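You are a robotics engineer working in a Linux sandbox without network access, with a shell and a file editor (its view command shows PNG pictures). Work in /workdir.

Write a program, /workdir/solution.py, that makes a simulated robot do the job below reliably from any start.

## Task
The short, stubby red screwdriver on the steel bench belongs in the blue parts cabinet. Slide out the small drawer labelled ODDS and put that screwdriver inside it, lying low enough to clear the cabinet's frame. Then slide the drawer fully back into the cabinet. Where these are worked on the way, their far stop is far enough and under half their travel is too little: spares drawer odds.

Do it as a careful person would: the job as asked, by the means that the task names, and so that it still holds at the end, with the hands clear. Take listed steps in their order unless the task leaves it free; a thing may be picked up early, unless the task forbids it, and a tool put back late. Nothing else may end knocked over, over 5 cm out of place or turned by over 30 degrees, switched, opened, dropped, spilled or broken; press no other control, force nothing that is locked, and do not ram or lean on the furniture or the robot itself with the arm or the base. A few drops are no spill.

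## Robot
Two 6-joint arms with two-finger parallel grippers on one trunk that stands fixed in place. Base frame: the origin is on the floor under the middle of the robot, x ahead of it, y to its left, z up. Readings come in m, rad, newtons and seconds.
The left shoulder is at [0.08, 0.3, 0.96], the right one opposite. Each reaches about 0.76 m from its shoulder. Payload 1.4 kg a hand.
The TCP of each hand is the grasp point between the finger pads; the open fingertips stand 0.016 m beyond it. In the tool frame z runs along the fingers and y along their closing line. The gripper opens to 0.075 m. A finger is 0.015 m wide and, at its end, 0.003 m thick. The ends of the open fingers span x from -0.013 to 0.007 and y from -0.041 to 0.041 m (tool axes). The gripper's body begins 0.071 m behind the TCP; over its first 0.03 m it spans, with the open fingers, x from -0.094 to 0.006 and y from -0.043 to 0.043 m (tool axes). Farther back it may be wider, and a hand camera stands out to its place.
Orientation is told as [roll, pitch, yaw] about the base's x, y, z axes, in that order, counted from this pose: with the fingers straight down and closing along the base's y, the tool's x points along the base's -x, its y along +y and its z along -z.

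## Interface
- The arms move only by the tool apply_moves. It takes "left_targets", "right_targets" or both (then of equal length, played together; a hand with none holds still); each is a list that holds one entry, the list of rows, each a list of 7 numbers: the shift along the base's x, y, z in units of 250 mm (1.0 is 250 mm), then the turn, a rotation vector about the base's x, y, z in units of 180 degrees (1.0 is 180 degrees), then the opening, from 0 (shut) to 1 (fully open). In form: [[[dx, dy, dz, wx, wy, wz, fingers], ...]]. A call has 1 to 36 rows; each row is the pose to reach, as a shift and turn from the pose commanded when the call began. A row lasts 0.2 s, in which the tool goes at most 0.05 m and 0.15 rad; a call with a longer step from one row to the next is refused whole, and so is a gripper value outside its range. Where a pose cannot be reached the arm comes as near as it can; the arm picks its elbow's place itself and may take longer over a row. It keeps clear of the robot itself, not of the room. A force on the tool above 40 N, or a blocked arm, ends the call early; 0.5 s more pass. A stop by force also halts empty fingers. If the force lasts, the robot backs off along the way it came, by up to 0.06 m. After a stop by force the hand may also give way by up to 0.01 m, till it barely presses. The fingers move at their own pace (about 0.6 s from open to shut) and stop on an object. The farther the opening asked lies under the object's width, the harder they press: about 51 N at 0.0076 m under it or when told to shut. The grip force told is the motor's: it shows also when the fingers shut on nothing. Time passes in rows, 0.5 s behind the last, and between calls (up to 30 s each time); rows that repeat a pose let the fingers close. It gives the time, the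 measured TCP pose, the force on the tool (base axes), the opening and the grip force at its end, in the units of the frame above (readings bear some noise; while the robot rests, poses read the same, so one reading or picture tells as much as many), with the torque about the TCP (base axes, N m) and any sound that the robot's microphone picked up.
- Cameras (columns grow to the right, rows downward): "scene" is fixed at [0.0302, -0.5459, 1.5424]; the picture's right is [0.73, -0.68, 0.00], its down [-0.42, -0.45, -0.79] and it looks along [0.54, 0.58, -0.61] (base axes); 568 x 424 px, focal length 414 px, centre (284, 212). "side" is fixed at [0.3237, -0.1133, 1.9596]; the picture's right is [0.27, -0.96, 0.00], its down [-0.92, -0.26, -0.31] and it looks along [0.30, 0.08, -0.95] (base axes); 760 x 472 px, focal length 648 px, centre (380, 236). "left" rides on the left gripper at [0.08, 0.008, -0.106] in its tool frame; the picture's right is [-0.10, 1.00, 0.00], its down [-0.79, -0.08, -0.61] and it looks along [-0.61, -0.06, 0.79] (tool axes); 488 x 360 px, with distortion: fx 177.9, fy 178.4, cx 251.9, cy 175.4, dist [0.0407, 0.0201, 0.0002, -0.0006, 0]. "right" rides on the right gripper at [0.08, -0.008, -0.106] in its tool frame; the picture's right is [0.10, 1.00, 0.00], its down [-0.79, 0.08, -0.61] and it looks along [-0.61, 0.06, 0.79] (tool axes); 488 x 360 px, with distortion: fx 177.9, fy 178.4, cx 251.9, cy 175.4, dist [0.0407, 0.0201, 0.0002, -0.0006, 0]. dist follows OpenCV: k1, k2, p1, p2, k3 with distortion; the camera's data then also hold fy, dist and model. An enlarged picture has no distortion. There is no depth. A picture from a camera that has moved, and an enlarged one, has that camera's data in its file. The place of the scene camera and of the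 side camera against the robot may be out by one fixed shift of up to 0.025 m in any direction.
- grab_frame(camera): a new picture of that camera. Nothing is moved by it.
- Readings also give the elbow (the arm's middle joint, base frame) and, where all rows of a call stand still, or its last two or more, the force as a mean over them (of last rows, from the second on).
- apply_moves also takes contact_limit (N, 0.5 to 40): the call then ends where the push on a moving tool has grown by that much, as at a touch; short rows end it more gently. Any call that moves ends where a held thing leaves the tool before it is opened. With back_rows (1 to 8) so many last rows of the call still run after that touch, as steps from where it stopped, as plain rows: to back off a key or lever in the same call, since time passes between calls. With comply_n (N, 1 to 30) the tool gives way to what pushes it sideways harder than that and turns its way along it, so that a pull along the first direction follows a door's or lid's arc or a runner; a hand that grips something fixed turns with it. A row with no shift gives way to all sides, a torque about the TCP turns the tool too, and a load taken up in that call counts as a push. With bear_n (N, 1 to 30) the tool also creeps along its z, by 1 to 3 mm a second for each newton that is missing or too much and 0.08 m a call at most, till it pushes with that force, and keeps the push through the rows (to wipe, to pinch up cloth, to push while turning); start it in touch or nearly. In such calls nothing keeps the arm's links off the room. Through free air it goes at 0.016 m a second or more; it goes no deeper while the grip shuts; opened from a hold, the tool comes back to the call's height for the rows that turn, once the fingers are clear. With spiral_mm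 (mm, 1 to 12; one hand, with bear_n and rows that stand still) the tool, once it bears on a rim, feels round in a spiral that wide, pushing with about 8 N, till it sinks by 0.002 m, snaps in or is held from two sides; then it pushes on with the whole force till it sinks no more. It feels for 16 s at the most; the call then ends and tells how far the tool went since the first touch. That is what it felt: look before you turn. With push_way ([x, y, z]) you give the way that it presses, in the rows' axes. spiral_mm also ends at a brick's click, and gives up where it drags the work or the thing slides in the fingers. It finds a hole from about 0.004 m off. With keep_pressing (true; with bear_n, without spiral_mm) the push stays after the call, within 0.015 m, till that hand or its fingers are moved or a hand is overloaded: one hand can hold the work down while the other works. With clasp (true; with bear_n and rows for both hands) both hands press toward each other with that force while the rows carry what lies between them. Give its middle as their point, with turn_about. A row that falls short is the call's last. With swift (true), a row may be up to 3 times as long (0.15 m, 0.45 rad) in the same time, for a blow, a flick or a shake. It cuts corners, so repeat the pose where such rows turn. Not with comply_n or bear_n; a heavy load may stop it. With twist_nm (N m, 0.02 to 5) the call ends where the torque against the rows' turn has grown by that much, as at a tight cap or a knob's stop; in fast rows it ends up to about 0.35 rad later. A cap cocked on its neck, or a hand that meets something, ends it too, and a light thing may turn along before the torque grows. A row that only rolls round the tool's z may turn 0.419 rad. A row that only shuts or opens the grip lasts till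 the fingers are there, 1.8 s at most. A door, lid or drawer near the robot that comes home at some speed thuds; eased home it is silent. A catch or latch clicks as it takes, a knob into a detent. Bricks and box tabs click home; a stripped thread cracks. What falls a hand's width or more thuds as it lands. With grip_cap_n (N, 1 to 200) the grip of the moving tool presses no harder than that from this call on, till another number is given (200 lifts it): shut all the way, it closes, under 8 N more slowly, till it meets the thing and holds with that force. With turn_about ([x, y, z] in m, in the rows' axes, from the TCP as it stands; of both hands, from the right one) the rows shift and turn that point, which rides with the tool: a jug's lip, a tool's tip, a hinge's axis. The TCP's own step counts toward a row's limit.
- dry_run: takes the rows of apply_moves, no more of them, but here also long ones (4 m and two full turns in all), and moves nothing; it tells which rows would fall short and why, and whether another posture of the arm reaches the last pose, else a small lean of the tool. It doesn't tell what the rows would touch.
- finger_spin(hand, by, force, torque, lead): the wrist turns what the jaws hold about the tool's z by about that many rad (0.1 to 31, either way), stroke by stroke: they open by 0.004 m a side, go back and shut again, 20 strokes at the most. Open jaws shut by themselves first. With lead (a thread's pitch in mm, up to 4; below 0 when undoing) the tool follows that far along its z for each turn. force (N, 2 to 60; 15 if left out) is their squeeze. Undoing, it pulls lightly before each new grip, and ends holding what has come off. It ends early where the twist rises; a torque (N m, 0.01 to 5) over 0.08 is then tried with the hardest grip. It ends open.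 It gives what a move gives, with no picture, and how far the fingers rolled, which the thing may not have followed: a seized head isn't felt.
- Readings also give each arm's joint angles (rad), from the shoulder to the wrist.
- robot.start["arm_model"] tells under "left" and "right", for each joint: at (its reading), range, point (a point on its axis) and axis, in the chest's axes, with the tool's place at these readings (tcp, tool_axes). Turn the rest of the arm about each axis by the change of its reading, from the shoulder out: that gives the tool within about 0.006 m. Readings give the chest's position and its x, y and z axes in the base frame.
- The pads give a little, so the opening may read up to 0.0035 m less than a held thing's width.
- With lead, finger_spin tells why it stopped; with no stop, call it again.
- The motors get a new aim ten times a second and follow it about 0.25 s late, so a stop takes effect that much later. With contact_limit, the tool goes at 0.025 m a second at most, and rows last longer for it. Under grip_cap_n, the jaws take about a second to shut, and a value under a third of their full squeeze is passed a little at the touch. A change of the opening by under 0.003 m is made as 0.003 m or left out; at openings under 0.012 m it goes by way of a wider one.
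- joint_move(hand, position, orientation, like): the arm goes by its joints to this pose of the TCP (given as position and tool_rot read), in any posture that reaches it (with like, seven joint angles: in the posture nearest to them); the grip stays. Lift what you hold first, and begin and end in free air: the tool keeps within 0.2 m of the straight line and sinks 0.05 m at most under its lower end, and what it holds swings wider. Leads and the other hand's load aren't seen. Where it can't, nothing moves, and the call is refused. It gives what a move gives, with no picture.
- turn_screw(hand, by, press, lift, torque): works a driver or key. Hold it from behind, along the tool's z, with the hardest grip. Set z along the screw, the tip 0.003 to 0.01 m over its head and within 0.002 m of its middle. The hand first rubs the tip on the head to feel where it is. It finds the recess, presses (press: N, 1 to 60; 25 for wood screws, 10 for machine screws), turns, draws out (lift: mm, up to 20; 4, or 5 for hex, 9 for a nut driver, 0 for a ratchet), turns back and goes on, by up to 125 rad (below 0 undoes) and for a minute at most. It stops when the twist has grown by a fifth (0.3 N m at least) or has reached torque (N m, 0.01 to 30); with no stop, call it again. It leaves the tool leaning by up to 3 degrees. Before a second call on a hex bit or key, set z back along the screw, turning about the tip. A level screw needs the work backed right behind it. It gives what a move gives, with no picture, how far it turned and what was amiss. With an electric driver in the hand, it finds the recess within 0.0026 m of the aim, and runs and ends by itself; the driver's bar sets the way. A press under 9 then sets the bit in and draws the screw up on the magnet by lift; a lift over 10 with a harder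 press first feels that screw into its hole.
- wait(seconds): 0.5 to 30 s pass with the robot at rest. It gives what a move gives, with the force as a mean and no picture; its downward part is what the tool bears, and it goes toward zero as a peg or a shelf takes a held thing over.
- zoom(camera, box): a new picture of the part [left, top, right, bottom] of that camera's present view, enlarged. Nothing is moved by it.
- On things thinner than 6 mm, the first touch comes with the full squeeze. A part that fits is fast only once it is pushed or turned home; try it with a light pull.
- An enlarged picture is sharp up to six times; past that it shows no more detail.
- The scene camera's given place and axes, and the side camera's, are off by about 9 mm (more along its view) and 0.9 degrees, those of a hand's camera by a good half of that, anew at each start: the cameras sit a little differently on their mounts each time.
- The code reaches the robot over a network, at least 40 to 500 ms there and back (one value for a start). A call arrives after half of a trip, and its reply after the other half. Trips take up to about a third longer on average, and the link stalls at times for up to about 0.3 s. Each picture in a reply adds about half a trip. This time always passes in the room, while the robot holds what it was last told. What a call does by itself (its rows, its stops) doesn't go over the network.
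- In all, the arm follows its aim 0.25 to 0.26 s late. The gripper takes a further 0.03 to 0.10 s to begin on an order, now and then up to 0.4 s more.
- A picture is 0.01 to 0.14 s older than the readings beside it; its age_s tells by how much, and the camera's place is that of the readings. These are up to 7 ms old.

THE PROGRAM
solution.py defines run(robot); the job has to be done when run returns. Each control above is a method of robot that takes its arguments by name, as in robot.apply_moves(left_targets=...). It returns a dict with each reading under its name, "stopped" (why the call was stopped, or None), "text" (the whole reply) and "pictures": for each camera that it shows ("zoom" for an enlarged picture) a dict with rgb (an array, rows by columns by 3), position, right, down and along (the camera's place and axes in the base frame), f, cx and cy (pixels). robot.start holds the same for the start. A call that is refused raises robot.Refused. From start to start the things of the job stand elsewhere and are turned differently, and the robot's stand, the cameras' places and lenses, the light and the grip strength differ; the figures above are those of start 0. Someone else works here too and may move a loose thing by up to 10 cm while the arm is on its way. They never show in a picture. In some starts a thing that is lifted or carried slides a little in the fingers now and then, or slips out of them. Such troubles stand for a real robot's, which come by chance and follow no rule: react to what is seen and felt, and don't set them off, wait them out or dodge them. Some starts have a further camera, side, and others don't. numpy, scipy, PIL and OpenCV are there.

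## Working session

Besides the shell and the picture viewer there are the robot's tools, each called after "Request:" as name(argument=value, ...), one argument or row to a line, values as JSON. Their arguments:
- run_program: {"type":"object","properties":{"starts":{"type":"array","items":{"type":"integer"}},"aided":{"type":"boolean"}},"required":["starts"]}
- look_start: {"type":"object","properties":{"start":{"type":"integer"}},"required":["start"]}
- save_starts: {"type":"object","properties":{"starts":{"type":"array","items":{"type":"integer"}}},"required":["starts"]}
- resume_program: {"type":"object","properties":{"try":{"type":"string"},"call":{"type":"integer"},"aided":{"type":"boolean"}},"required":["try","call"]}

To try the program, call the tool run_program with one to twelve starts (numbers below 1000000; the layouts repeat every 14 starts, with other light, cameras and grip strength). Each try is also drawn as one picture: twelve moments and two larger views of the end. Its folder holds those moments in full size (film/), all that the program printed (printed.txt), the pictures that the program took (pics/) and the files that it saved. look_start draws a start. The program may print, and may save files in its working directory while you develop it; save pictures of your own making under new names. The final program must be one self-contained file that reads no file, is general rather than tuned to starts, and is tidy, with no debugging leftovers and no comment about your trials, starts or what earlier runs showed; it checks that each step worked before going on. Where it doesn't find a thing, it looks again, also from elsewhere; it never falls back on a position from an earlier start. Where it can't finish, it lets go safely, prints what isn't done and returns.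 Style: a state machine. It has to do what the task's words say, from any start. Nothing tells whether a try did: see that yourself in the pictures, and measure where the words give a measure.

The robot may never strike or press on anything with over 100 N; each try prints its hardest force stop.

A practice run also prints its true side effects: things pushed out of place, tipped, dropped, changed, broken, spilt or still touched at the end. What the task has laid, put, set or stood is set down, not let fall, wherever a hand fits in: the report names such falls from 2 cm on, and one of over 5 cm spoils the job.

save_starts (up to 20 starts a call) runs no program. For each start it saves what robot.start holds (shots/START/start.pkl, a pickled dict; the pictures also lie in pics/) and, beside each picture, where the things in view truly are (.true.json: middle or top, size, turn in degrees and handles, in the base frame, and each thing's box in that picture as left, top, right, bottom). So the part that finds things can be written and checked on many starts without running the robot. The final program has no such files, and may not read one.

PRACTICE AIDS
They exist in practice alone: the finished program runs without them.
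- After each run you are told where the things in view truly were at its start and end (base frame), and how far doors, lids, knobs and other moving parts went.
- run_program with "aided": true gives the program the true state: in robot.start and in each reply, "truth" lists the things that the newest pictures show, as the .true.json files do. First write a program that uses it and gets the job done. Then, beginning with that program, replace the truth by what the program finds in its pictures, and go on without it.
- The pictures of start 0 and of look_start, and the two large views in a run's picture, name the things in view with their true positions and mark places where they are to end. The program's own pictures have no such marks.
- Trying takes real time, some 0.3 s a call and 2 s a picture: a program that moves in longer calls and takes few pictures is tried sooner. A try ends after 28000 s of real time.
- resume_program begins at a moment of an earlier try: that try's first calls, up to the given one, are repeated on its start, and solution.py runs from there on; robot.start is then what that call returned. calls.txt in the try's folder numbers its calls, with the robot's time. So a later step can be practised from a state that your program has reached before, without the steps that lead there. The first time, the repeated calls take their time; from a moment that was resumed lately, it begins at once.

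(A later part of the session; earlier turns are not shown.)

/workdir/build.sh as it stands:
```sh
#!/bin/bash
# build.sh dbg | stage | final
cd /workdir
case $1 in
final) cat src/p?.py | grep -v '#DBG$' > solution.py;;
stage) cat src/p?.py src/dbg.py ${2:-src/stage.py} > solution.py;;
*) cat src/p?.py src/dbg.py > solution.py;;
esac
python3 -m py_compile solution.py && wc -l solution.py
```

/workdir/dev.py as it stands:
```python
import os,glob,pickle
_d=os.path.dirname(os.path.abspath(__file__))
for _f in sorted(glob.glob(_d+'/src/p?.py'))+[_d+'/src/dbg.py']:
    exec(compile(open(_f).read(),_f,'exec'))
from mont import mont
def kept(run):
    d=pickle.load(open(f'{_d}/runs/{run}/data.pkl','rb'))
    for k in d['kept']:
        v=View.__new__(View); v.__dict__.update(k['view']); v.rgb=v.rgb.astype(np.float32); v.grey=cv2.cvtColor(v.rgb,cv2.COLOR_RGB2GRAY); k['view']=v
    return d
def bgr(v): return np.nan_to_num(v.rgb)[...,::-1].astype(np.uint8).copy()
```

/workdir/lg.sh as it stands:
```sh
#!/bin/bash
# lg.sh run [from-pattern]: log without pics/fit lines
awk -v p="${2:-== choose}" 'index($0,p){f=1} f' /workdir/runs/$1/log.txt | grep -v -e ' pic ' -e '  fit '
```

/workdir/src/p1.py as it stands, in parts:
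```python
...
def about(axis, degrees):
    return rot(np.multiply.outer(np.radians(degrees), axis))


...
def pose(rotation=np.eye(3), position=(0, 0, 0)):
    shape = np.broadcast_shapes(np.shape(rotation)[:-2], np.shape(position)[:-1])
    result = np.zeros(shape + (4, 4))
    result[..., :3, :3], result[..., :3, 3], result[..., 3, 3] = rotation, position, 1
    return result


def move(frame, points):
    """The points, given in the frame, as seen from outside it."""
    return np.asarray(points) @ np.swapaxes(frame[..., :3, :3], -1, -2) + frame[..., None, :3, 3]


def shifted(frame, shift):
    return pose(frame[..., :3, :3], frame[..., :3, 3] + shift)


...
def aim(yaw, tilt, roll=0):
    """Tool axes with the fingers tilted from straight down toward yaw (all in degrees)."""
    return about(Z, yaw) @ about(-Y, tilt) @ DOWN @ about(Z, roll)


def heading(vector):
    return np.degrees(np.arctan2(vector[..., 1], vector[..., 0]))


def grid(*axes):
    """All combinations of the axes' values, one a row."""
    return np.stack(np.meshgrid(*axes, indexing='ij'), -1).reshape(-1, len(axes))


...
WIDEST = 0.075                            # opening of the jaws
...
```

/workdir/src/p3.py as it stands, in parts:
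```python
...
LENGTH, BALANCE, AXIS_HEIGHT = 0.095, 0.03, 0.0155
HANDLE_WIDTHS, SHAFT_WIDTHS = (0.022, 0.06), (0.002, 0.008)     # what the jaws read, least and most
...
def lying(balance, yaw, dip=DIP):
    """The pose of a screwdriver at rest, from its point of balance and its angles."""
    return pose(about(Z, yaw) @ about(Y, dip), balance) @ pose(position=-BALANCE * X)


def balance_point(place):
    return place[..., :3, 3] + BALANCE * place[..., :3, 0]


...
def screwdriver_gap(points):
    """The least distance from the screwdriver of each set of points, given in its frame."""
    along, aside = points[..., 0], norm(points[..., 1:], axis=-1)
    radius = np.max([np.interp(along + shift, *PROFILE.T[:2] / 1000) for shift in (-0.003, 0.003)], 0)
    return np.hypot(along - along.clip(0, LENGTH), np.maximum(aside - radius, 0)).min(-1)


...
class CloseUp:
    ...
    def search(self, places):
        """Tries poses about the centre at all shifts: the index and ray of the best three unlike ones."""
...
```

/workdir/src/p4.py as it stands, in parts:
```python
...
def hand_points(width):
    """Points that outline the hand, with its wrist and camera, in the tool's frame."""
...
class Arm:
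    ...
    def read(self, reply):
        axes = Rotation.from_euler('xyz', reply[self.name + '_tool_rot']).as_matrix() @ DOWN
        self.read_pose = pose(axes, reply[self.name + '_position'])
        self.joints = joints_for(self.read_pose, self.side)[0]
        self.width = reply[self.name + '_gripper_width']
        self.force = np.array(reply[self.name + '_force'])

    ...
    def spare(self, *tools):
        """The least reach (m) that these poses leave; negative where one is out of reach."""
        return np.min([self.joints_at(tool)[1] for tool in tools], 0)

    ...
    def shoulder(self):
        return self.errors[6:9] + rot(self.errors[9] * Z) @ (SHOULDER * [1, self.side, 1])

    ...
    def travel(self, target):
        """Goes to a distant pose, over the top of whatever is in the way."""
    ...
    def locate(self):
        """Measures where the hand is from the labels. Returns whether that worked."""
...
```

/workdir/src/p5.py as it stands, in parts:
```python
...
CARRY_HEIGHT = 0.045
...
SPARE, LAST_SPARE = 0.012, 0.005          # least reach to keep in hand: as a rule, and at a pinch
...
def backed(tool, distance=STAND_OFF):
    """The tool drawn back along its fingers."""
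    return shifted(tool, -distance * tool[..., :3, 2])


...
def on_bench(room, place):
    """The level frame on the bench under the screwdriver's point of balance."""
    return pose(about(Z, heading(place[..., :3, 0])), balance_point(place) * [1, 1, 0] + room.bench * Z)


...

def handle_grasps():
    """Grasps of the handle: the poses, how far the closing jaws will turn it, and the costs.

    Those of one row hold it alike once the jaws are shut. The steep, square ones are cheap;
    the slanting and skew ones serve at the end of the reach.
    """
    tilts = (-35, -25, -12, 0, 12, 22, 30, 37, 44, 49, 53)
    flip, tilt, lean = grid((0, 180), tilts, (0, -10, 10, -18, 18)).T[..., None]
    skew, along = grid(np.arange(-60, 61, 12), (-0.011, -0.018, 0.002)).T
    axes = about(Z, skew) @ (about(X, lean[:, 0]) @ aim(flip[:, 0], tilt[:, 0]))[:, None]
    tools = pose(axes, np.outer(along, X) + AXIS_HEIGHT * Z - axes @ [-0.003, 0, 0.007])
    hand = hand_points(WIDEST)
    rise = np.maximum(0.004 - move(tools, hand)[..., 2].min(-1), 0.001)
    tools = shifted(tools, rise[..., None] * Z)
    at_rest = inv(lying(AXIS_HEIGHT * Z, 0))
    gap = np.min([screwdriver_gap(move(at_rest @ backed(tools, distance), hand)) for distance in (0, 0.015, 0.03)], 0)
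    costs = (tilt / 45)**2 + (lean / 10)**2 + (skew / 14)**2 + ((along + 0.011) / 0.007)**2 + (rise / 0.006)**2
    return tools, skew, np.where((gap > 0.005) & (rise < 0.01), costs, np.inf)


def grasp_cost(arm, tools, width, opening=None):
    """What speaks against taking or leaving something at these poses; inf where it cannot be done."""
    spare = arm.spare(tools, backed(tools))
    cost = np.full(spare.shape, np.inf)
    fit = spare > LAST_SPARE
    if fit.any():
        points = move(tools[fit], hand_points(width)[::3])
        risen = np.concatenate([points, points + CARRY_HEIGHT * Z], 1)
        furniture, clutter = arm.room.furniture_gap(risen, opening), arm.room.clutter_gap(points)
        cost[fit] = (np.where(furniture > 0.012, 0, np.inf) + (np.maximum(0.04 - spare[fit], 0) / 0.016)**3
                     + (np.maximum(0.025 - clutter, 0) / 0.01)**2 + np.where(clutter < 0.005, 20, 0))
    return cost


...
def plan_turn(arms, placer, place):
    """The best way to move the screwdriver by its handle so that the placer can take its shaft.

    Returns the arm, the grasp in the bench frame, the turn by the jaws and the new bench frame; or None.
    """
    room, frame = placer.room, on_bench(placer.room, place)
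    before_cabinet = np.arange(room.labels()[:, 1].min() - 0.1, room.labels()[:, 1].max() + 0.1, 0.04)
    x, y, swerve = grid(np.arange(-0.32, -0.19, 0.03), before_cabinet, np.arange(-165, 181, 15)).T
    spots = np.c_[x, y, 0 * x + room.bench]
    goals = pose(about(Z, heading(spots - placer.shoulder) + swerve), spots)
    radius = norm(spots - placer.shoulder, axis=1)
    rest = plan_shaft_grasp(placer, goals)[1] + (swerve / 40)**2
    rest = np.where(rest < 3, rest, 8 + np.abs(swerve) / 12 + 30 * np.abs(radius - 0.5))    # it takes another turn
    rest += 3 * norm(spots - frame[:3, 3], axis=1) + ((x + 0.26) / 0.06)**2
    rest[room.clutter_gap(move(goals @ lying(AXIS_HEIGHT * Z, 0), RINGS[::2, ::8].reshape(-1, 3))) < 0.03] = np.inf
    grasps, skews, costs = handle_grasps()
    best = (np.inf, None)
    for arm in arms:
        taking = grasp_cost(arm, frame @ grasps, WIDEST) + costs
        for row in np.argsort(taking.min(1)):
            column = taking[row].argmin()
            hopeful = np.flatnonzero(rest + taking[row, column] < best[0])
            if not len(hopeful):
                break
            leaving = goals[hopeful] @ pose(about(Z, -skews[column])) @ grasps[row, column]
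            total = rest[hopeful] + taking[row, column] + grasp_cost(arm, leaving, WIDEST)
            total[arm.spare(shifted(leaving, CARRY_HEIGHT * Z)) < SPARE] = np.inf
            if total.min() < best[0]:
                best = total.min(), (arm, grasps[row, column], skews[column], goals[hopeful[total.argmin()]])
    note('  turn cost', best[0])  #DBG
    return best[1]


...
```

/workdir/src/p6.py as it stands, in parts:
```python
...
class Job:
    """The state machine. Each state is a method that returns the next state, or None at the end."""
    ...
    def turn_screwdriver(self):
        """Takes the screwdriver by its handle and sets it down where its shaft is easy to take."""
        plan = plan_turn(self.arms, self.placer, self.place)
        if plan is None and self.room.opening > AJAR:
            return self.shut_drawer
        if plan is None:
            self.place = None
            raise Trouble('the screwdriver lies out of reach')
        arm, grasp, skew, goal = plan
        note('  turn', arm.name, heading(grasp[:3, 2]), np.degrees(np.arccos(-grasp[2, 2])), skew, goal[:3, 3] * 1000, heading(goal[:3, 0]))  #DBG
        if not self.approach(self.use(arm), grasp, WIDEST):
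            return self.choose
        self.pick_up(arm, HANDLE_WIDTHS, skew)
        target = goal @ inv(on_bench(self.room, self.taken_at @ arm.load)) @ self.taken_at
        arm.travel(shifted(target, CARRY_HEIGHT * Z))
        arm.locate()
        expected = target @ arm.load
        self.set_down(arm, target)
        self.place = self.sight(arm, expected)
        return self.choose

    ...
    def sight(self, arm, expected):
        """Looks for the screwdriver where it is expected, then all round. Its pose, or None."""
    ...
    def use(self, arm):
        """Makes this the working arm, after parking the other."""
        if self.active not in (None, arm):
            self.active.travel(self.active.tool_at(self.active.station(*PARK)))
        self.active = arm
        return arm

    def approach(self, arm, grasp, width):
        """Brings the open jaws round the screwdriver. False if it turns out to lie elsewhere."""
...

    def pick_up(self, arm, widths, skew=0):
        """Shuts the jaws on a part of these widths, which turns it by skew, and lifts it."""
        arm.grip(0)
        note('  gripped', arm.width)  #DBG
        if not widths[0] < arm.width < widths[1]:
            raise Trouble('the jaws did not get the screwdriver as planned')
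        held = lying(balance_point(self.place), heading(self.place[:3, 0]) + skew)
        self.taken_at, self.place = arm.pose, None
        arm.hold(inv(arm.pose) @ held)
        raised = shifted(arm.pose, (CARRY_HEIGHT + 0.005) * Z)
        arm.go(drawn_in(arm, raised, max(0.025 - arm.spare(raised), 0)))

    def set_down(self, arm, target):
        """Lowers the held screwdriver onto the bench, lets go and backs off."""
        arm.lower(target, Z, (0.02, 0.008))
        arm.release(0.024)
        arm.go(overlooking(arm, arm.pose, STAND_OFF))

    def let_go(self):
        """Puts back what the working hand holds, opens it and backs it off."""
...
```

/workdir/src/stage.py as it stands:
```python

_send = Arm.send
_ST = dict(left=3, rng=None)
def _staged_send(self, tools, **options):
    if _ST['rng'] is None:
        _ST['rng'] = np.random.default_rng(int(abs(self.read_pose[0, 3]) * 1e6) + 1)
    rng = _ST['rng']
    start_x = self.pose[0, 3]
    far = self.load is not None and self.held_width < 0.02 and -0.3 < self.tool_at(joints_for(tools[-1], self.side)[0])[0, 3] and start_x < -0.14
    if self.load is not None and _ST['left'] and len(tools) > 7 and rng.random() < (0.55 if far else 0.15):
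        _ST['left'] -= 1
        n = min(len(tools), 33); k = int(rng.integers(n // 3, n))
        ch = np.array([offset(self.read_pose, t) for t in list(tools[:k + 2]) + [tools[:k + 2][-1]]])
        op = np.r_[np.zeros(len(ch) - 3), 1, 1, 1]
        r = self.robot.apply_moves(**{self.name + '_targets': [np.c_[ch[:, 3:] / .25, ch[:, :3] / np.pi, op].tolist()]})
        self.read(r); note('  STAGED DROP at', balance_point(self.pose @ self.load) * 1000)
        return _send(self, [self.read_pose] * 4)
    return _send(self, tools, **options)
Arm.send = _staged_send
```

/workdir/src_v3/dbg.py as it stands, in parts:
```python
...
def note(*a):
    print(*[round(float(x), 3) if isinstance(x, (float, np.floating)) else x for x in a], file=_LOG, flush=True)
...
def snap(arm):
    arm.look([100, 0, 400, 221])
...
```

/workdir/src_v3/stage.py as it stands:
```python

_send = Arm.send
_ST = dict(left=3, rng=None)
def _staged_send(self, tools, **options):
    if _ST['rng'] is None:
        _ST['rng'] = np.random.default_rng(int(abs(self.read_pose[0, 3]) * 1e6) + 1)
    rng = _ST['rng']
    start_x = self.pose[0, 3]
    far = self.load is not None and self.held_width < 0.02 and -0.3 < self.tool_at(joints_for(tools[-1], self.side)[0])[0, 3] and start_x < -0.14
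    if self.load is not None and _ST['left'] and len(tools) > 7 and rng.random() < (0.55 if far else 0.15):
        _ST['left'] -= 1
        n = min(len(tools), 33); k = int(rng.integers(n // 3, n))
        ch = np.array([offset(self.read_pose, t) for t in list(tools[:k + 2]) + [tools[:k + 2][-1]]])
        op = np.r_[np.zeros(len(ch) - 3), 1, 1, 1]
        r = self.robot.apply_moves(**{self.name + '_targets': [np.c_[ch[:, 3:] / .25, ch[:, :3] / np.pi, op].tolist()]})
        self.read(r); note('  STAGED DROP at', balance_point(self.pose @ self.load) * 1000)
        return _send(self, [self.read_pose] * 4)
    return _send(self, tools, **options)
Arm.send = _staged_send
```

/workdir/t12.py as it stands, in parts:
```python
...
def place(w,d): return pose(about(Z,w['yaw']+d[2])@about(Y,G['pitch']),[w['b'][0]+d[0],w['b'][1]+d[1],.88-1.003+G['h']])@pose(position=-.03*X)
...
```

```bash
cd /workdir && python3 sm.py 012; ./lg.sh 012_start117 "== put_in" | grep -v -e '^      \.' -e 'slide' | head -120; grep -h "  low " runs/012*/log.txt
```

```text
012_start112 STOGPCX mnt [0.72 0.78] sight [0.53 0.62 0.66] load [0.73 0.57] drop [0.009] gap [0.008] in [0.55] op [124.9  -0.3] rt 0.0 Fmax 17 inn 7 grip [0.035, 0.005]
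012_start113 STOGPCX mnt [0.75 0.86] sight [0.55 0.64 0.65] load [0.71 0.56] drop [0.01] gap [0.008] in [0.48] op [125.    0.6] rt 0.0 Fmax 15 inn 7 grip [0.035, 0.005]
012_start114 STOGPCX mnt [0.7  0.84] sight [0.2  0.27 0.57] load [0.69 0.6 ] drop [0.015] gap [0.008] in [0.58] op [124.5  -0. ] rt 0.0 Fmax 19 inn 9 grip [0.034, 0.005]
012_start117 STOGTGPr?TrTTXTOGPCX mnt [0.72 0.76] sight [0.08 0.6  0.61] load [0.62 0.67 0.57] drop [0.015] gap [0.009] in [0.49] op [ 1.246e+02 -1.000e-01  1.247e+02 -0.000e+00] rt 0.0 Fmax 20 inn 9 grip [0.036, 0.033, 0.005, 0.0, 0.041, 0.005]
       !! the screwdriver slipped out of the jaws
       spot 0.69 [-168.3   55.  -107.5] 49.12
       !! the jaws did not get the screwdriver as planned
== put_in
  load 0.625 [ 1.3 -0.5 -2.3] [-62.4  -0.1  67.1]
  placing 0.014 0.007 0.023 [7. 0. 3.] 20.0 87.5 [-56.6  11.6  29.7]
  route 2 0
!! the screwdriver slipped out of the jaws
== recover
== choose
== search
  route 1 0
  learn right [ 0.2 -0.2  0.4] [1.4 2.6 0.8] [0.7 0.4 0.6]
  spot 0.69 [-168.3   55.  -107.5] 49.12
== choose
  direct cost inf
== turn_screwdriver
  turn cost 16.896
  turn right -48.0 53.0 -48.0 [-260.  100. -123.] 43.984
  route 1 0
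  learn right [-0.   0.3 -0.2] [ 1.  -1.8  0. ] [0.3 0.3 0.3]
  sight 0.655 [-168.1   55.8 -107.5] 48.13 6.607
  sight 0.645 [-166.6   53.2 -107.5] 47.651 6.573
  lower 0.015 [-17.   -1.4   1.3] [-6.8 -3.   0. ]
  lower 0.006 [-1.8  2.2  8.1] [-4.4 -2.7  0.2]
  lower 0 [-0.4 -1.5  2. ] [-1.1 -0.5  1.8]
  lower 0 [-0.5 -1.2 -3.1] [-3.9 -1.3  0.1]
  gripped 0.0
!! the jaws did not get the screwdriver as planned
== recover
== choose
  direct cost inf
== turn_screwdriver
  turn cost 16.903
  turn right -48.0 53.0 -48.0 [-260.  100. -123.] 43.979
  route 1 0
  learn right [-0.1  0.2  0. ] [ 0.1 -0.4 -0.4] [0.4 0.3 0.3]
  sight 0.667 [-129.9   60.7 -107.5] -26.699 6.41
== choose
  direct cost inf
== turn_screwdriver
  turn cost inf
== shut_drawer
  route 2 0
  learn right [ 0.1 -0.6  0. ] [-1.8  2.4  0.7] [0.4 1.  0.6]
  tab 0.006 [-0.1  0.3  0.5] [-4.1 -1.1  1.5]
  learn right [ 0.1 -0.  -0.4] [ 1.  -2.1 -2. ] [0.4 1.  0.5]
  opening -0.074
== choose
  direct cost inf
== turn_screwdriver
  turn cost 7.165
  turn right 24.0 53.0 24.0 [-290.  100. -123.] 30.488
  route 1 0
  learn right [-0.   0.3  0. ] [-1.3 -1.6  0.8] [0.3 0.4 0.5]
  sight 0.723 [-130.1   60.2 -107.5] -27.182 6.782
  sight 0.714 [-128.6   57.  -107.5] -27.519 6.96
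  lower 0.015 [-13.2   0.4   3. ] [-4.7 -2.1  0. ]
  lower 0.006 [-3.7  0.5  5.8] [-1.4 -0.2  0.8]
  lower 0 [-0.6  0.6 -2.5] [-5.2 -2.8  0.4]
  gripped 0.041
  route 1 0
  learn right [-0.4  0.5 -0. ] [-0.2 -3.3  2.4] [0.6 0.7 1.9]
  lower 0.02 [-1.   1.  33.6] [ 0.2 -0.2  2.6]
  lower 0.008 [-0.4  0.   7.4] [-0.5 -0.7  0.7]
  lower 0 [-0.5  0.1 -0.1] [ 0.8 -0.7  1.4]
  sight 0.747 [-291.8   99.1 -107.5] 7.137 6.933
== choose
  direct cost 0.065
== open_drawer
  route 1 0
  learn right [ 0.4 -0.5  0.6] [-1.   6.6  0.6] [0.2 0.5 0.3]
  tab 0.006 [ 0.9  0.3 -0. ] [-4.3 -0.1  1.6]
  learn right [ 0.1 -0.3 -0.3] [ 1.2 -1.8 -0.6] [0.4 1.  0.6]
  opening 124.664
== choose
  direct cost 0.064
== take_shaft
  route 2 0
  learn right [ 0.1  0.3 -0.1] [-0.2 -2.2  1.8] [0.9 0.6 0.5]
  sight 0.727 [-291.2  101.9 -107.5] 7.222 6.572
  sight 0.72 [-288.7  100.4 -107.5] 6.929 6.59
  lower 0.015 [-10.8  -0.9   9. ] [-6.2 -3.3 -1.6]
  lower 0.006 [-3.6  0.   5.7] [-3.8 -1.8 -0.4]
  lower 0 [ 0.8 -0.7 -0.1] [-6.1 -3.2 -0.9]
  gripped 0.005
== put_in
  load 0.673 [ 0.9 -0.   0.6] [-5.4 -0.8  4.8]
  placing 0.012 0.007 0.02 [10.  0.  0.] 15.0 85.0 [-57.8   8.1  27.6]
  route 3 0
  learn right [-0.2  0.8  0.3] [-0.8  2.  -2.4] [0.3 0.3 0.3]
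  load 0.568 [-0.3 -0.1 -0.1] [-1.6  0.1  1.4]
  placing 0.015 0.009 0.022 [14.  0.  3.] 20.0 87.5 [-56.6  10.3  32. ]
  lower 0.066 [ 0.2  0.1 64.6] [-8.6 -1.3 -2.4]
  lower 0.05 [ 1.7 -0.2 47.8] [1.8 0.7 1. ]
  lower 0.034 [ 1.  -0.4 31.7] [8.4 2.4 1.7]
  lower 0.018 [-0.6  0.3 16.7] [4.6 1.7 0.5]
  lower 0.007 [-0.3  0.  15.5] [-1.2 -0.2  1. ]
  lower 0 [-1.  -0.1  6.8] [0.7 0.6 1.9]
  lower 0 [-0.4  0.2 -1.8] [-5.  -0.5 -1. ]
== check_drawer
  view 1.845 57.688
  route 1 0
  learn right [ 0.1 -0.9 -0.1] [0.3 0.4 2.3] [0.8 1.6 0.9]
  in drawer 0.492 [-31.4  -7.6 -21.5] 30.142 0.488 [-31.1  -7.7 -21.5] 30.475
  low True
== shut_drawer
  route 2 0
  learn right [-0.1 -0.4 -0.3] [ 0.6 -0.6 -0.7] [0.4 1.1 0.6]
  tab 0.006 [0.7 0.8 0.8] [-4.2 -0.9  0.8]
  learn right [ 0.   0.2 -0.1] [ 0.4 -0.1 -2.4] [0.4 0.9 0.5]
  opening -0.015
  route 1 0
  low True
  low True
  low True
  low True
```

```bash
cd /workdir && python3 - <<'E'
import re,glob
rows=[]
for f in sorted(glob.glob('runs/0*/log.txt')):
    L=open(f).read()
    for seg in L.split('== ')[1:]:
        if seg.startswith('turn_screwdriver'):
            m=re.search(r'turn cost (\S+)\n.*?turn (\w+) (\S+) (\S+) (\S+) ',seg,re.S); g=re.search(r'gripped (\S+)',seg)
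            if m and g: rows.append((abs(float(m[5])),f.split('/')[1],m[1],m[2],m[3],m[4],m[5],g[1],'!!' in seg))
for r in sorted(rows):
    if r[0]>0 or r[-1] or abs(float(r[5]))>40: print(r[1:])
print(len(rows))
E
./lg.sh 012_start114 | grep -E "==|sight|spot|turn" ; cat t21.py
```

```text
('009_start17', '2.398', 'right', '0.0', '44.0', '0.0', '0.035', False)
('009_start19', '1.847', 'right', '0.0', '44.0', '0.0', '0.035', False)
('009_start23', '5.734', 'right', '180.0', '49.0', '0.0', '0.035', False)
('009_start31', '2.003', 'right', '0.0', '44.0', '0.0', '0.035', False)
('009_start41', '1.713', 'right', '0.0', '44.0', '0.0', '0.035', False)
('010_start101', '1.986', 'right', '0.0', '44.0', '0.0', '0.035', False)
('011_start205', '5.675', 'right', '180.0', '49.0', '0.0', '0.035', False)
('011_start208', '4.559', 'left', '180.0', '49.0', '0.0', '0.035', False)
('011_start209', '1.55', 'right', '0.0', '44.0', '0.0', '0.035', False)
('011_start210', '3.026', 'left', '180.0', '44.0', '0.0', '0.035', False)
('012_start112', '3.051', 'left', '180.0', '44.0', '0.0', '0.035', False)
('009_start19', '2.601', 'left', '12.0', '37.0', '12.0', '0.037', False)
('009_start33', '2.685', 'left', '12.0', '37.0', '12.0', '0.037', False)
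('010_start103', '19.762', 'left', '-168.0', '53.0', '12.0', '0.032', False)
('010_start103', '2.69', 'left', '12.0', '37.0', '12.0', '0.037', False)
('010_start104', '2.854', 'left', '-12.0', '37.0', '-12.0', '0.037', False)
('011_start201', '2.684', 'left', '12.0', '37.0', '12.0', '0.036', False)
('012_start117', '2.669', 'left', '12.0', '37.0', '12.0', '0.036', False)
('012_start117', '3.379', 'left', '-12.0', '30.0', '-12.0', '0.033', False)
('012_start117', '7.165', 'right', '24.0', '53.0', '24.0', '0.041', False)
('012_start117', '16.896', 'right', '-48.0', '53.0', '-48.0', '0.0', True)
27
== choose
== turn_screwdriver
  turn cost 1.038
  turn left 0.0 37.0 0.0 [-260.  140. -123.] -16.844
  sight 0.637 [-197.2  143.5 -107.5] -67.968 8.0
  sight 0.625 [-197.1  143.4 -107.5] -68.117 7.68
  sight 0.727 [-259.5  139.9 -107.5] -18.188 7.54
== choose
== open_drawer
== choose
== take_shaft
  sight 0.763 [-258.1  138.7 -107.5] -18.561 6.938
  sight 0.754 [-257.7  138.2 -107.5] -18.453 7.117
== put_in
== check_drawer
== shut_drawer
from dev import *
import dev,time,sys,collections; dev.note=lambda *a:None
from multiprocessing import Pool
class Fake:
    start=pickle.load(open('shots/0/start.pkl','rb')); Refused=KeyError
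HG=handle_grasps(); dev.handle_grasps=lambda:HG
def sim(a):
    o,xy,yaw=a; o=np.array(o); room=Room(); room.cells=grid(range(6),range(-1,4)); arms=[Arm(Fake,n,room) for n in('left','right')]
    for a in arms: a.errors[6:9]=-o
    room.clutter=np.array([-.251,-.037,-.113])+grid((-.01,0,.01),(-.01,0,.01),[0])
    placer=max(arms,key=lambda a:a.spare(tab_grasp(a,0))); pl=lying(np.array([*xy,-.1075]),yaw); out=[]
    for n in range(5):
        if plan_shaft_grasp(placer,on_bench(room,pl))[1]<=4: return out
        p=plan_turn(arms,placer,pl)
        if p is None: return out+['NONE']
        arm,g,sk,goal=p; out.append((arm.name[0],round(np.degrees(np.arccos(-g[2,2]))),int(sk),tuple((goal[:2,3]*1000).round()),round(heading(goal[:3,0]))))
        pl=lying(goal[:3,3]+AXIS_HEIGHT*Z,heading(goal[:3,0]))
    return out+['LOOP']
A0,A,B,C=[.751,-.183,1.003],[.751,.018,1.003],[.801,-.133,1.003],[.801,-.083,1.003]
rng=np.random.default_rng(0)
cases=[([A0,A,B,C][rng.integers(4)],(round(rng.uniform(-.39,-.08),3),round(rng.uniform(-.15,.42),3)),int(rng.integers(-180,180))) for _ in range(400)]
cases=[c for c in cases if np.hypot(c[1][0]+.251,c[1][1]+.037)>.06]
R=Pool(os.cpu_count()).map(sim,cases)
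print(collections.Counter(r[-1] if r and isinstance(r[-1],str) else len(r) for r in R))
print('max skew',sorted(collections.Counter(max([abs(t[2]) for t in r if not isinstance(t,str)] or [0]) for r in R).items()))
for c,r in zip(cases,R):
    if len(r)>2 or 'LOOP' in r or 'NONE' in r: print(c[0][:2],c[1],c[2],str(r).replace('np.float64','')[:200])
```

```bash
cd /workdir && cat > src/stage3.py <<'E'

# experiment: skew handle grasps
_G = handle_grasps()
_ROWS = grid((0, 180), (-35, -25, -12, 0, 12, 22, 30, 37, 44, 49, 53), (0, -10, 10, -18, 18))
_COLS = grid(np.arange(-60, 61, 12), (-0.011, -0.018, 0.002))
def _carry(job, arm, grasp, skew, goal):
    if not job.approach(job.use(arm), grasp, WIDEST): return None
    before = job.place
    try:
        job.pick_up(arm, HANDLE_WIDTHS, skew)
    except Trouble:
        w = arm.width; job.let_go(); job.place = job.sight(arm, before)
        return ('FAIL', w, job.place is not None and (balance_point(job.place) - balance_point(before)) * 1000)
    w = arm.width
    if goal is None: goal = on_bench(job.room, job.taken_at @ arm.load)
    target = goal @ inv(on_bench(job.room, job.taken_at @ arm.load)) @ job.taken_at
    arm.travel(shifted(target, CARRY_HEIGHT * Z)); arm.locate(); snap(arm)
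    expected = target @ arm.load
    job.set_down(arm, target)
    job.place = job.sight(arm, expected)
    return ('ok', w, job.place is not None and ((balance_point(job.place) - balance_point(expected)) * 1000, (heading(job.place[:3, 0]) - heading(expected[:3, 0]) + 180) % 360 - 180))
def _bring(job, arm, goal):
    grasps, skews, costs = _G
    for _ in range(4):
        if job.place is None: job.search()
        frame = on_bench(job.room, job.place)
        turn = (heading(goal[:3, 0]) - heading(frame[:3, 0]) + 180) % 360 - 180
        if norm(frame[:2, 3] - goal[:2, 3]) < 0.04 and abs(turn) < 22: return True
        for share in (1, 0.6, 0.3):
            g = pose(about(Z, heading(frame[:3, 0]) + share * turn), goal[:3, 3])
            total = grasp_cost(arm, frame @ grasps, WIDEST) + costs + grasp_cost(arm, g @ pose(about(Z, -skews)) @ grasps, WIDEST) + np.where(np.abs(skews) > 13, np.inf, 0)
            if total.min() < 12: break
        else: return False
        r, c = np.unravel_index(total.argmin(), total.shape)
        _carry(job, arm, grasps[r, c], skews[c], g)
    return False
def _experiment(self):
    arm = self.arms[0]
    rng = np.random.default_rng(int(abs(self.arms[1].read_pose[0, 3]) * 1e7))
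    grasps, skews, costs = _G
    spot = np.array([arm.shoulder[0] + 0.47, max(arm.shoulder[1] - 0.17, 0.15), self.room.bench])
    spot[0] = np.clip(spot[0], -0.28, -0.2)
    for flip in (0, 180):
        tests = [(r, c) for r in range(len(_ROWS)) for c in range(len(_COLS)) if _ROWS[r, 0] == flip and _ROWS[r, 1] >= 44 and _ROWS[r, 2] == 0 and abs(skews[c]) >= 24 and np.isfinite(costs[r, c])]
        tests = [tests[i] for i in rng.permutation(len(tests))[:14]]
        for r, c in sorted(tests, key=lambda t: skews[t[1]]):
            try:
                goal = pose(about(Z, heading(spot - arm.shoulder) - heading(grasps[r, c][:3, 2]) + 0.3 * skews[c]), spot)
                if not _bring(self, arm, goal): note('SKIP'); continue
                if not np.isfinite(grasp_cost(arm, (on_bench(self.room, self.place) @ grasps[r, c])[None], WIDEST)[0]): note('SKIP reach'); continue
                note('TEST', _ROWS[r, 0], _ROWS[r, 1], skews[c], _COLS[c, 1], _carry(self, arm, grasps[r, c], skews[c], None))
            except Trouble as t:
                note('TROUBLE', _ROWS[r, 0], _ROWS[r, 1], skews[c], _COLS[c, 1], t)
                self.let_go(); self.place = None
    return None
Job.choose = _experiment
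_KEEP = keep
def keep(arm, view):
    if arm.load is not None: _KEEP(arm, view)
E
./build.sh stage src/stage3.py; python3 - <<'E'
from dev import *
g,sk,c=handle_grasps()
R=grid((0, 180), (-35, -25, -12, 0, 12, 22, 30, 37, 44, 49, 53), (0, -10, 10, -18, 18)); C=grid(np.arange(-60, 61, 12), (-0.011, -0.018, 0.002))
for r in range(len(R)):
    if R[r,1]>=44 and R[r,2]==0: print(R[r],[(int(C[k,0]),int(C[k,1]*1000)) for k in range(len(C)) if np.isfinite(c[r,k]) and C[k,0]>0])
E
```

```text
1613 solution.py
[ 0 44  0] [(12, -11), (12, -18), (12, 2), (24, -11), (24, -18), (24, 2), (36, -11), (36, -18), (36, 2), (48, -11), (48, -18), (48, 2), (60, 2)]
[ 0 49  0] [(12, -11), (12, -18), (12, 2), (24, -11), (24, -18), (24, 2), (36, -11), (36, -18), (36, 2), (48, -11), (48, 2), (60, 2)]
[ 0 53  0] [(12, -11), (12, -18), (12, 2), (24, -11), (24, -18), (24, 2), (36, -11), (36, -18), (36, 2), (48, -11), (48, -18), (48, 2), (60, 2)]
[180  44   0] [(12, -11), (12, -18), (12, 2), (24, -11), (24, -18), (24, 2), (36, -11), (36, -18), (36, 2), (48, -11), (48, 2), (60, 2)]
[180  49   0] [(12, -11), (12, -18), (12, 2), (24, -11), (24, -18), (24, 2), (36, -11), (36, -18), (36, 2), (48, -11), (48, 2), (60, 2)]
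[180  53   0] [(12, -11), (12, -18), (12, 2), (24, -11), (24, -18), (24, 2), (36, -11), (36, -18), (36, 2), (48, -11), (48, 2), (60, 2)]
```

Request:
run_program(
  starts=[127,128,130,133],
  aided=true,
)

```text
start 127: the program ran to its end; ended at 1129 s after 858 calls; force stops 0; side effects: none; picture: runs/013_start127/film.png
truly, at the start (base frame, m): spares drawer odds middle [0.823, 0.018, 0.984], slid to 0.0 (shut 0.0, open 0.125); stubby screwdriver middle [0.588, 0.057, 0.896], turned -57.0 degrees; cross screwdriver middle [0.45, -0.286, 0.895], turned 20.0 degrees; tool drawer middle [0.488, 0.3, 0.758], slid to 0.0 (shut 0.0, open 0.384); parts drawer middle [0.488, -0.24, 0.758], slid to 0.0 (shut 0.0, open 0.384); rinse nozzle middle [0.5, -0.02, 0.89], turned 132.0 degrees; squeegee middle [0.71, -0.396, 0.892], turned -70.0 degrees
truly, at the end (base frame, m): spares drawer odds middle [0.823, 0.018, 0.984], slid to 0.0 (shut 0.0, open 0.125); stubby screwdriver middle [0.53, 0.19, 0.894], turned 131.0 degrees; cross screwdriver middle [0.45, -0.286, 0.895], turned 20.0 degrees; tool drawer middle [0.488, 0.3, 0.758], slid to 0.0 (shut 0.0, open 0.384); parts drawer middle [0.488, -0.24, 0.758], slid to 0.0 (shut 0.0, open 0.384); rinse nozzle middle [0.5, -0.02, 0.89], turned 132.0 degrees
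truly, parts that move: spares drawer odds slides from 0 (shut) to 125 (open) mm: 0 at the start, 0 to 0 on the way, 0 at the end; tool drawer slides from 0 (shut) to 384 (open) mm: 0 at the start, 0 to 0 on the way, 0 at the end; parts drawer slides from 0 (shut) to 384 (open) mm: 0 at the start, 0 to 0 on the way, 0 at the end; spares drawer lamps slides from 0 (shut) to 125 (open) mm: 0 at the start, 0 to 0 on the way, 0 at the end; spares drawer tape slides from 0 (shut) to 125 (open) mm: 0 at the start, 0 to 0 on the way, 0 at the end; spares drawer springs slides from 0 (shut) to 125 (open) mm: 0 at the start, 0 to 0 on the way, 0 at the end; spares drawer ties slides from 0 (shut) to 125 (open) mm: 0 at the start, 0 to 0 on the way, 0 at the end; spares drawer o-rings slides from 0 (shut) to 125 (open) mm: 0 at the start, 0 to 0 on the way, 0 at the end
Not done: the screwdriver is not in the ODDS drawer.

start 128: the program ran to its end; ended at 1127 s after 874 calls; force stops 0; side effects: none; picture: runs/013_start128/film.png
truly, at the start (base frame, m): spares drawer odds middle [0.823, 0.018, 0.984], slid to 0.0 (shut 0.0, open 0.125); stubby screwdriver middle [0.559, 0.139, 0.896], turned -68.0 degrees; cross screwdriver middle [0.52, -0.22, 0.895], turned 20.0 degrees; tool drawer middle [0.488, 0.3, 0.758], slid to 0.0 (shut 0.0, open 0.384); parts drawer middle [0.488, -0.24, 0.758], slid to 0.0 (shut 0.0, open 0.384); rinse nozzle middle [0.5, -0.02, 0.89], turned 132.0 degrees
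truly, at the end (base frame, m): spares drawer odds middle [0.823, 0.018, 0.984], slid to 0.0 (shut 0.0, open 0.125); stubby screwdriver middle [0.511, 0.187, 0.894], turned 130.0 degrees; cross screwdriver middle [0.52, -0.22, 0.895], turned 20.0 degrees; tool drawer middle [0.488, 0.3, 0.758], slid to 0.0 (shut 0.0, open 0.384); parts drawer middle [0.488, -0.24, 0.758], slid to 0.0 (shut 0.0, open 0.384); rinse nozzle middle [0.5, -0.02, 0.89], turned 132.0 degrees
truly, parts that move: spares drawer odds slides from 0 (shut) to 125 (open) mm: 0 at the start, 0 to 0 on the way, 0 at the end; tool drawer slides from 0 (shut) to 384 (open) mm: 0 at the start, 0 to 0 on the way, 0 at the end; parts drawer slides from 0 (shut) to 384 (open) mm: 0 at the start, 0 to 0 on the way, 0 at the end; spares drawer lamps slides from 0 (shut) to 125 (open) mm: 0 at the start, 0 to 0 on the way, 0 at the end; spares drawer tape slides from 0 (shut) to 125 (open) mm: 0 at the start, 0 to 0 on the way, 0 at the end; spares drawer o-rings slides from 0 (shut) to 125 (open) mm: 0 at the start, 0 to 0 on the way, 0 at the end; spares drawer springs slides from 0 (shut) to 125 (open) mm: 0 at the start, 0 to 0 on the way, 0 at the end; spares drawer ties slides from 0 (shut) to 125 (open) mm: 0 at the start, 0 to 0 on the way, 0 at the end
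Not done: the screwdriver is not in the ODDS drawer.

start 130: the program ran to its end; ended at 1250 s after 873 calls; force stops 0; side effects: none; picture: runs/013_start130/film.png
truly, at the start (base frame, m): spares drawer odds middle [0.823, 0.018, 0.984], slid to 0.0 (shut 0.0, open 0.125); stubby screwdriver middle [0.635, 0.187, 0.896], turned -17.0 degrees; spares drawer odds top [0.82, 0.018, 0.966], turned -90.0 degrees; cross screwdriver middle [0.45, -0.18, 0.895], turned 20.0 degrees; tool drawer middle [0.488, 0.3, 0.758], slid to 0.0 (shut 0.0, open 0.384); parts drawer middle [0.488, -0.24, 0.758], slid to 0.0 (shut 0.0, open 0.384); rinse nozzle middle [0.5, -0.02, 0.89], turned 132.0 degrees; squeegee middle [0.71, -0.29, 0.892], turned -70.0 degrees
truly, at the end (base frame, m): spares drawer odds middle [0.823, 0.018, 0.984], slid to 0.0 (shut 0.0, open 0.125); stubby screwdriver middle [0.506, 0.179, 0.896], turned 133.0 degrees; spares drawer odds top [0.82, 0.018, 0.966], turned -90.0 degrees; cross screwdriver middle [0.45, -0.18, 0.895], turned 20.0 degrees; tool drawer middle [0.488, 0.3, 0.758], slid to 0.0 (shut 0.0, open 0.384); parts drawer middle [0.488, -0.24, 0.758], slid to 0.0 (shut 0.0, open 0.384); rinse nozzle middle [0.5, -0.02, 0.89], turned 132.0 degrees
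truly, parts that move: spares drawer odds slides from 0 (shut) to 125 (open) mm: 0 at the start, 0 to 0 on the way, 0 at the end; tool drawer slides from 0 (shut) to 384 (open) mm: 0 at the start, 0 to 0 on the way, 0 at the end; parts drawer slides from 0 (shut) to 384 (open) mm: 0 at the start, 0 to 0 on the way, 0 at the end; spares drawer lamps slides from 0 (shut) to 125 (open) mm: 0 at the start, 0 to 0 on the way, 0 at the end; spares drawer o-rings slides from 0 (shut) to 125 (open) mm: 0 at the start, 0 to 0 on the way, 0 at the end; spares drawer tape slides from 0 (shut) to 125 (open) mm: 0 at the start, 0 to 0 on the way, 0 at the end; spares drawer springs slides from 0 (shut) to 125 (open) mm: 0 at the start, 0 to 0 on the way, 0 at the end; spares drawer knobs slides from 0 (shut) to 125 (open) mm: 0 at the start, 0 to 0 on the way, 0 at the end
Not done: the screwdriver is not in the ODDS drawer.

start 133: the program ran to its end; ended at 1218 s after 773 calls; force stops 0; side effects: none; picture: runs/013_start133/film.png
truly, at the start (base frame, m): spares drawer odds middle [0.823, 0.018, 0.984], slid to 0.0 (shut 0.0, open 0.125); stubby screwdriver middle [0.522, 0.203, 0.896], turned 13.0 degrees; cross screwdriver middle [0.45, -0.286, 0.895], turned 20.0 degrees; tool drawer middle [0.488, 0.3, 0.758], slid to 0.0 (shut 0.0, open 0.384); parts drawer middle [0.488, -0.24, 0.758], slid to 0.0 (shut 0.0, open 0.384); rinse nozzle middle [0.5, -0.02, 0.89], turned 132.0 degrees; squeegee middle [0.71, -0.396, 0.892], turned -70.0 degrees
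truly, at the end (base frame, m): spares drawer odds middle [0.823, 0.018, 0.984], slid to 0.0 (shut 0.0, open 0.125); stubby screwdriver middle [0.517, 0.18, 0.896], turned 140.0 degrees; cross screwdriver middle [0.45, -0.286, 0.895], turned 20.0 degrees; tool drawer middle [0.488, 0.3, 0.758], slid to 0.0 (shut 0.0, open 0.384); parts drawer middle [0.488, -0.24, 0.758], slid to 0.0 (shut 0.0, open 0.384); rinse nozzle middle [0.5, -0.02, 0.89], turned 132.0 degrees
truly, parts that move: spares drawer odds slides from 0 (shut) to 125 (open) mm: 0 at the start, 0 to 0 on the way, 0 at the end; tool drawer slides from 0 (shut) to 384 (open) mm: 0 at the start, 0 to 0 on the way, 0 at the end; parts drawer slides from 0 (shut) to 384 (open) mm: 0 at the start, 0 to 0 on the way, 0 at the end; spares drawer lamps slides from 0 (shut) to 125 (open) mm: 0 at the start, 0 to 0 on the way, 0 at the end; spares drawer tape slides from 0 (shut) to 125 (open) mm: 0 at the start, 0 to 0 on the way, 0 at the end; spares drawer springs slides from 0 (shut) to 125 (open) mm: 0 at the start, 0 to 0 on the way, 0 at the end; spares drawer o-rings slides from 0 (shut) to 125 (open) mm: 0 at the start, 0 to 0 on the way, 0 at the end; spares drawer ties slides from 0 (shut) to 125 (open) mm: 0 at the start, 0 to 0 on the way, 0 at the end
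Not done: the screwdriver is not in the ODDS drawer.
```

```bash
cd /workdir; cat runs/013*/log.txt | grep -E "^(TEST|TROUBLE|SKIP)" > /tmp/t.txt; grep -c SKIP /tmp/t.txt; grep TROUBLE /tmp/t.txt; python3 - <<'E'
import re,collections
D=collections.defaultdict(list)
for l in open('/tmp/t.txt'):
    if not l.startswith('TEST'): continue
    p=l.split(None,5); flip,tilt,sk,al=float(p[1]),float(p[2]),float(p[3]),float(p[4]); r=p[5].strip()
    r=re.sub(r'np.float64|array|[()\[\],\']',' ',r).split()
    if r[0]=='None': s='None'
    elif r[0]=='ok': s=f"{float(r[1])*1000:.0f}"+(f"/{float(r[-1]):.0f}°/{(float(r[2])**2+float(r[3])**2)**.5:.0f}" if len(r)>3 else '/lost')
    else: s='FAIL'+(f"({float(r[1])*1000:.0f},{(float(r[2])**2+float(r[3])**2)**.5:.0f})" if len(r)>3 else '?')
    D[flip,abs(sk),al].append(f't{tilt:.0f}:{s}')
for k in sorted(D): print(k,*D[k])
E
```

```text
1
(0.0, 24.0, -0.018) t53:36/27°/4 t53:FAIL(0,79) t44:36/-20°/6 t49:35/12°/3
(0.0, 24.0, -0.011) t53:39/23°/1 t53:37/-20°/2 t49:41/26°/2 t44:41/22°/1 t53:40/22°/1 t53:39/-23°/1 t53:39/19°/2 t44:41/-26°/1
(0.0, 24.0, 0.002) t53:34/11°/5 t44:37/-15°/8 t53:37/-19°/4 t44:35/11°/1 t53:30/-10°/3 t44:30/-6°/4 t44:34/4°/1 t44:35/-12°/3 t49:37/-13°/4 t53:34/11°/4 t53:34/-8°/7 t49:33/-5°/4
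(0.0, 36.0, -0.018) t49:40/-38°/3 t44:43/40°/3 t53:FAIL(0,42) t49:39/-37°/3 t49:41/-39°/3 t44:39/-38°/3 t53:40/39°/4
(0.0, 36.0, -0.011) t53:44/39°/2 t44:43/36°/0 t53:43/-37°/2
(0.0, 36.0, 0.002) t44:41/23°/9 t53:38/-22°/7 t44:39/-21°/7 t49:33/6°/2 t53:30/-6°/6 t53:39/-23°/6 t49:50/-34°/3
(0.0, 48.0, -0.018) t53:FAIL(0,39) t53:FAIL(0,24) t53:FAIL(0,20)
(0.0, 48.0, -0.011) t49:50/-45°/3 t49:40/-34°/8 t44:41/38°/6
(0.0, 48.0, 0.002) t53:52/47°/5 t49:52/-48°/5 t53:52/48°/5 t44:None
(0.0, 60.0, 0.002) t53:53/-60°/6 t53:54/58°/6 t53:54/61°/5 t49:53/-59°/4 t53:52/-61°/6
(180.0, 24.0, -0.018) t53:36/25°/2 t49:36/25°/3 t53:36/-26°/4 t44:36/-26°/2 t44:36/-26°/2 t44:39/26°/4 t49:40/-30°/2 t53:38/-25°/4 t49:40/-25°/3
(180.0, 24.0, -0.011) t44:38/-25°/1 t49:37/-24°/2 t49:40/23°/3
(180.0, 24.0, 0.002) t49:32/-11°/1 t53:32/-13°/2 t44:32/-10°/1 t49:32/7°/3
(180.0, 36.0, -0.018) t49:38/-34°/8 t49:38/32°/6 t49:39/-35°/5 t49:41/37°/5 t44:42/39°/7 t49:43/-40°/5 t44:43/41°/4 t49:43/-38°/5 t53:42/-37°/3
(180.0, 36.0, -0.011) t44:39/31°/3 t53:38/-33°/4 t49:38/-28°/1 t44:41/32°/1 t49:42/-28°/3 t49:42/29°/3 t53:43/-34°/2
(180.0, 36.0, 0.002) t44:30/9°/6 t44:30/6°/10 t44:32/6°/7 t49:32/5°/11 t49:31/3°/7
(180.0, 48.0, -0.011) t49:38/30°/7 t49:48/44°/5 t44:51/48°/6 t49:51/48°/7 t44:51/-48°/5 t49:52/44°/6 t53:52/49°/4 t44:52/-49°/6
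(180.0, 48.0, 0.002) t49:50/47°/2 t53:38/-29°/7 t49:50/46°/6 t44:52/-45°/5
(180.0, 60.0, 0.002) t44:53/-60°/3 t49:53/-58°/2 t44:52/56°/4 t49:53/58°/3 t53:52/-58°/3 t53:53/-63°/1
```

```bash
cd /workdir && python3 - <<'E'
def sub(f, old, new):
    s=open(f).read(); assert s.count(old)==1, (f, old, s.count(old))
    open(f,'w').write(s.replace(old,new))
f='src/p5.py'; s=open(f).read()
i=s.index('def handle_grasps'); j=s.index('def grasp_cost')
s=s[:i]+'''def handle_grasps():
    """Grasps of the handle, in the frame that on_bench gives, with their costs.

    The steep, square ones are cheap; the slanting and skew ones serve at the end of the reach.
    Both fingers keep off the rounded butt, where they would squeeze the handle out.
    """
    flip, tilt, lean, skew, along = grid((0, 180), (-35, -25, -12, 0, 12, 22, 30, 37, 44, 49, 53),
                                         (0, -10, 10, -18, 18), np.arange(-60, 61, 12), (-0.011, -0.018, 0.002)).T
    axes = about(Z, skew) @ about(X, lean) @ aim(flip, tilt)
    tools = pose(axes, np.outer(along, X) + AXIS_HEIGHT * Z - axes @ [-0.003, 0, 0.007])
    hand = hand_points(WIDEST)
    rise = np.maximum(0.004 - move(tools, hand)[..., 2].min(-1), 0.001)
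    tools = shifted(tools, np.outer(rise, Z))
    at_rest = inv(lying(AXIS_HEIGHT * Z, 0))
    gap = np.min([screwdriver_gap(move(at_rest @ backed(tools, distance), hand)) for distance in (0, 0.015, 0.03)], 0)
    from_butt = BALANCE + along - 0.02 * np.abs(np.sin(np.radians(skew)))
    costs = (tilt / 45)**2 + (lean / 10)**2 + (skew / 14)**2 + ((along + 0.011) / 0.007)**2 + (rise / 0.006)**2
    sound = (gap > 0.005) & (rise < 0.01) & (from_butt > 0.007)
    return tools[sound], costs[sound]


'''+s[j:]
i=s.index('    grasps, skews, costs = handle_grasps()'); j=s.index("    note('  turn cost'")
s=s[:i]+'''    grasps, costs = handle_grasps()
    best = (np.inf, None)
    for arm in arms:
        taking = grasp_cost(arm, frame @ grasps, WIDEST) + costs
        for index in np.argsort(taking):
            hopeful = np.flatnonzero(rest + taking[index] < best[0])
            if not len(hopeful):
                break
            leaving = goals[hopeful] @ grasps[index]
            total = rest[hopeful] + taking[index] + grasp_cost(arm, leaving, WIDEST)
            total[arm.spare(shifted(leaving, CARRY_HEIGHT * Z)) < SPARE] = np.inf
            if total.min() < best[0]:
                best = total.min(), (arm, grasps[index], goals[hopeful[total.argmin()]])
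'''+s[j:]
open(f,'w').write(s)
sub(f,"the grasp in the bench frame, the turn by the jaws and the new bench frame; or None.","the grasp in the bench frame and the new bench frame; or None.")
f='src/p6.py'
sub(f,"arm, grasp, skew, goal = plan","arm, grasp, goal = plan")
sub(f,"np.degrees(np.arccos(-grasp[2, 2])), skew, goal","np.degrees(np.arccos(-grasp[2, 2])), heading(grasp[:3, 1] * np.sign(grasp[1, 1])) - 90, goal")
sub(f,"self.pick_up(arm, HANDLE_WIDTHS, skew)","self.pick_up(arm, HANDLE_WIDTHS)")
sub(f,'''    def pick_up(self, arm, widths, skew=0):
        """Shuts the jaws on a part of these widths, which turns it by skew, and lifts it."""''','''    def pick_up(self, arm, widths):
        """Shuts the jaws on a part of the screwdriver that is between these widths, and lifts it."""''')
sub(f,"heading(self.place[:3, 0]) + skew)","heading(self.place[:3, 0]))")
sub('t21.py',"arm,g,sk,goal=p;","arm,g,goal=p; sk=round(heading(g[:3,1]*np.sign(g[1,1]))-90);")
E
sed -i 's/^def sim(a):/def sim(a):\n    t0=time.time(); r=sim0(a)\n    if time.time()-t0>8: print("slow",round(time.time()-t0),a)\n    return r\ndef sim0(a):/' t21.py
nproc; time OMP_NUM_THREADS=1 python3 t21.py | cut -c1-230 | head -70
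```

```text
2
Counter({1: 301, 0: 56, 2: 11, 'NONE': 6})
max skew [(0, 204), (12, 87), (24, 46), (36, 28), (48, 8), (60, 1)]
[0.801, -0.083] (-0.098, 0.058) -109 ['NONE']
[0.801, -0.083] (-0.104, 0.002) 108 ['NONE']
[0.801, -0.133] (-0.086, 0.177) 77 ['NONE']
[0.801, -0.133] (-0.084, 0.087) -29 ['NONE']
[0.801, -0.083] (-0.091, 0.148) -164 ['NONE']
[0.801, -0.133] (-0.084, 0.25) 69 ['NONE']
real	0m23.174s
user	0m40.833s
sys	0m0.721s
```

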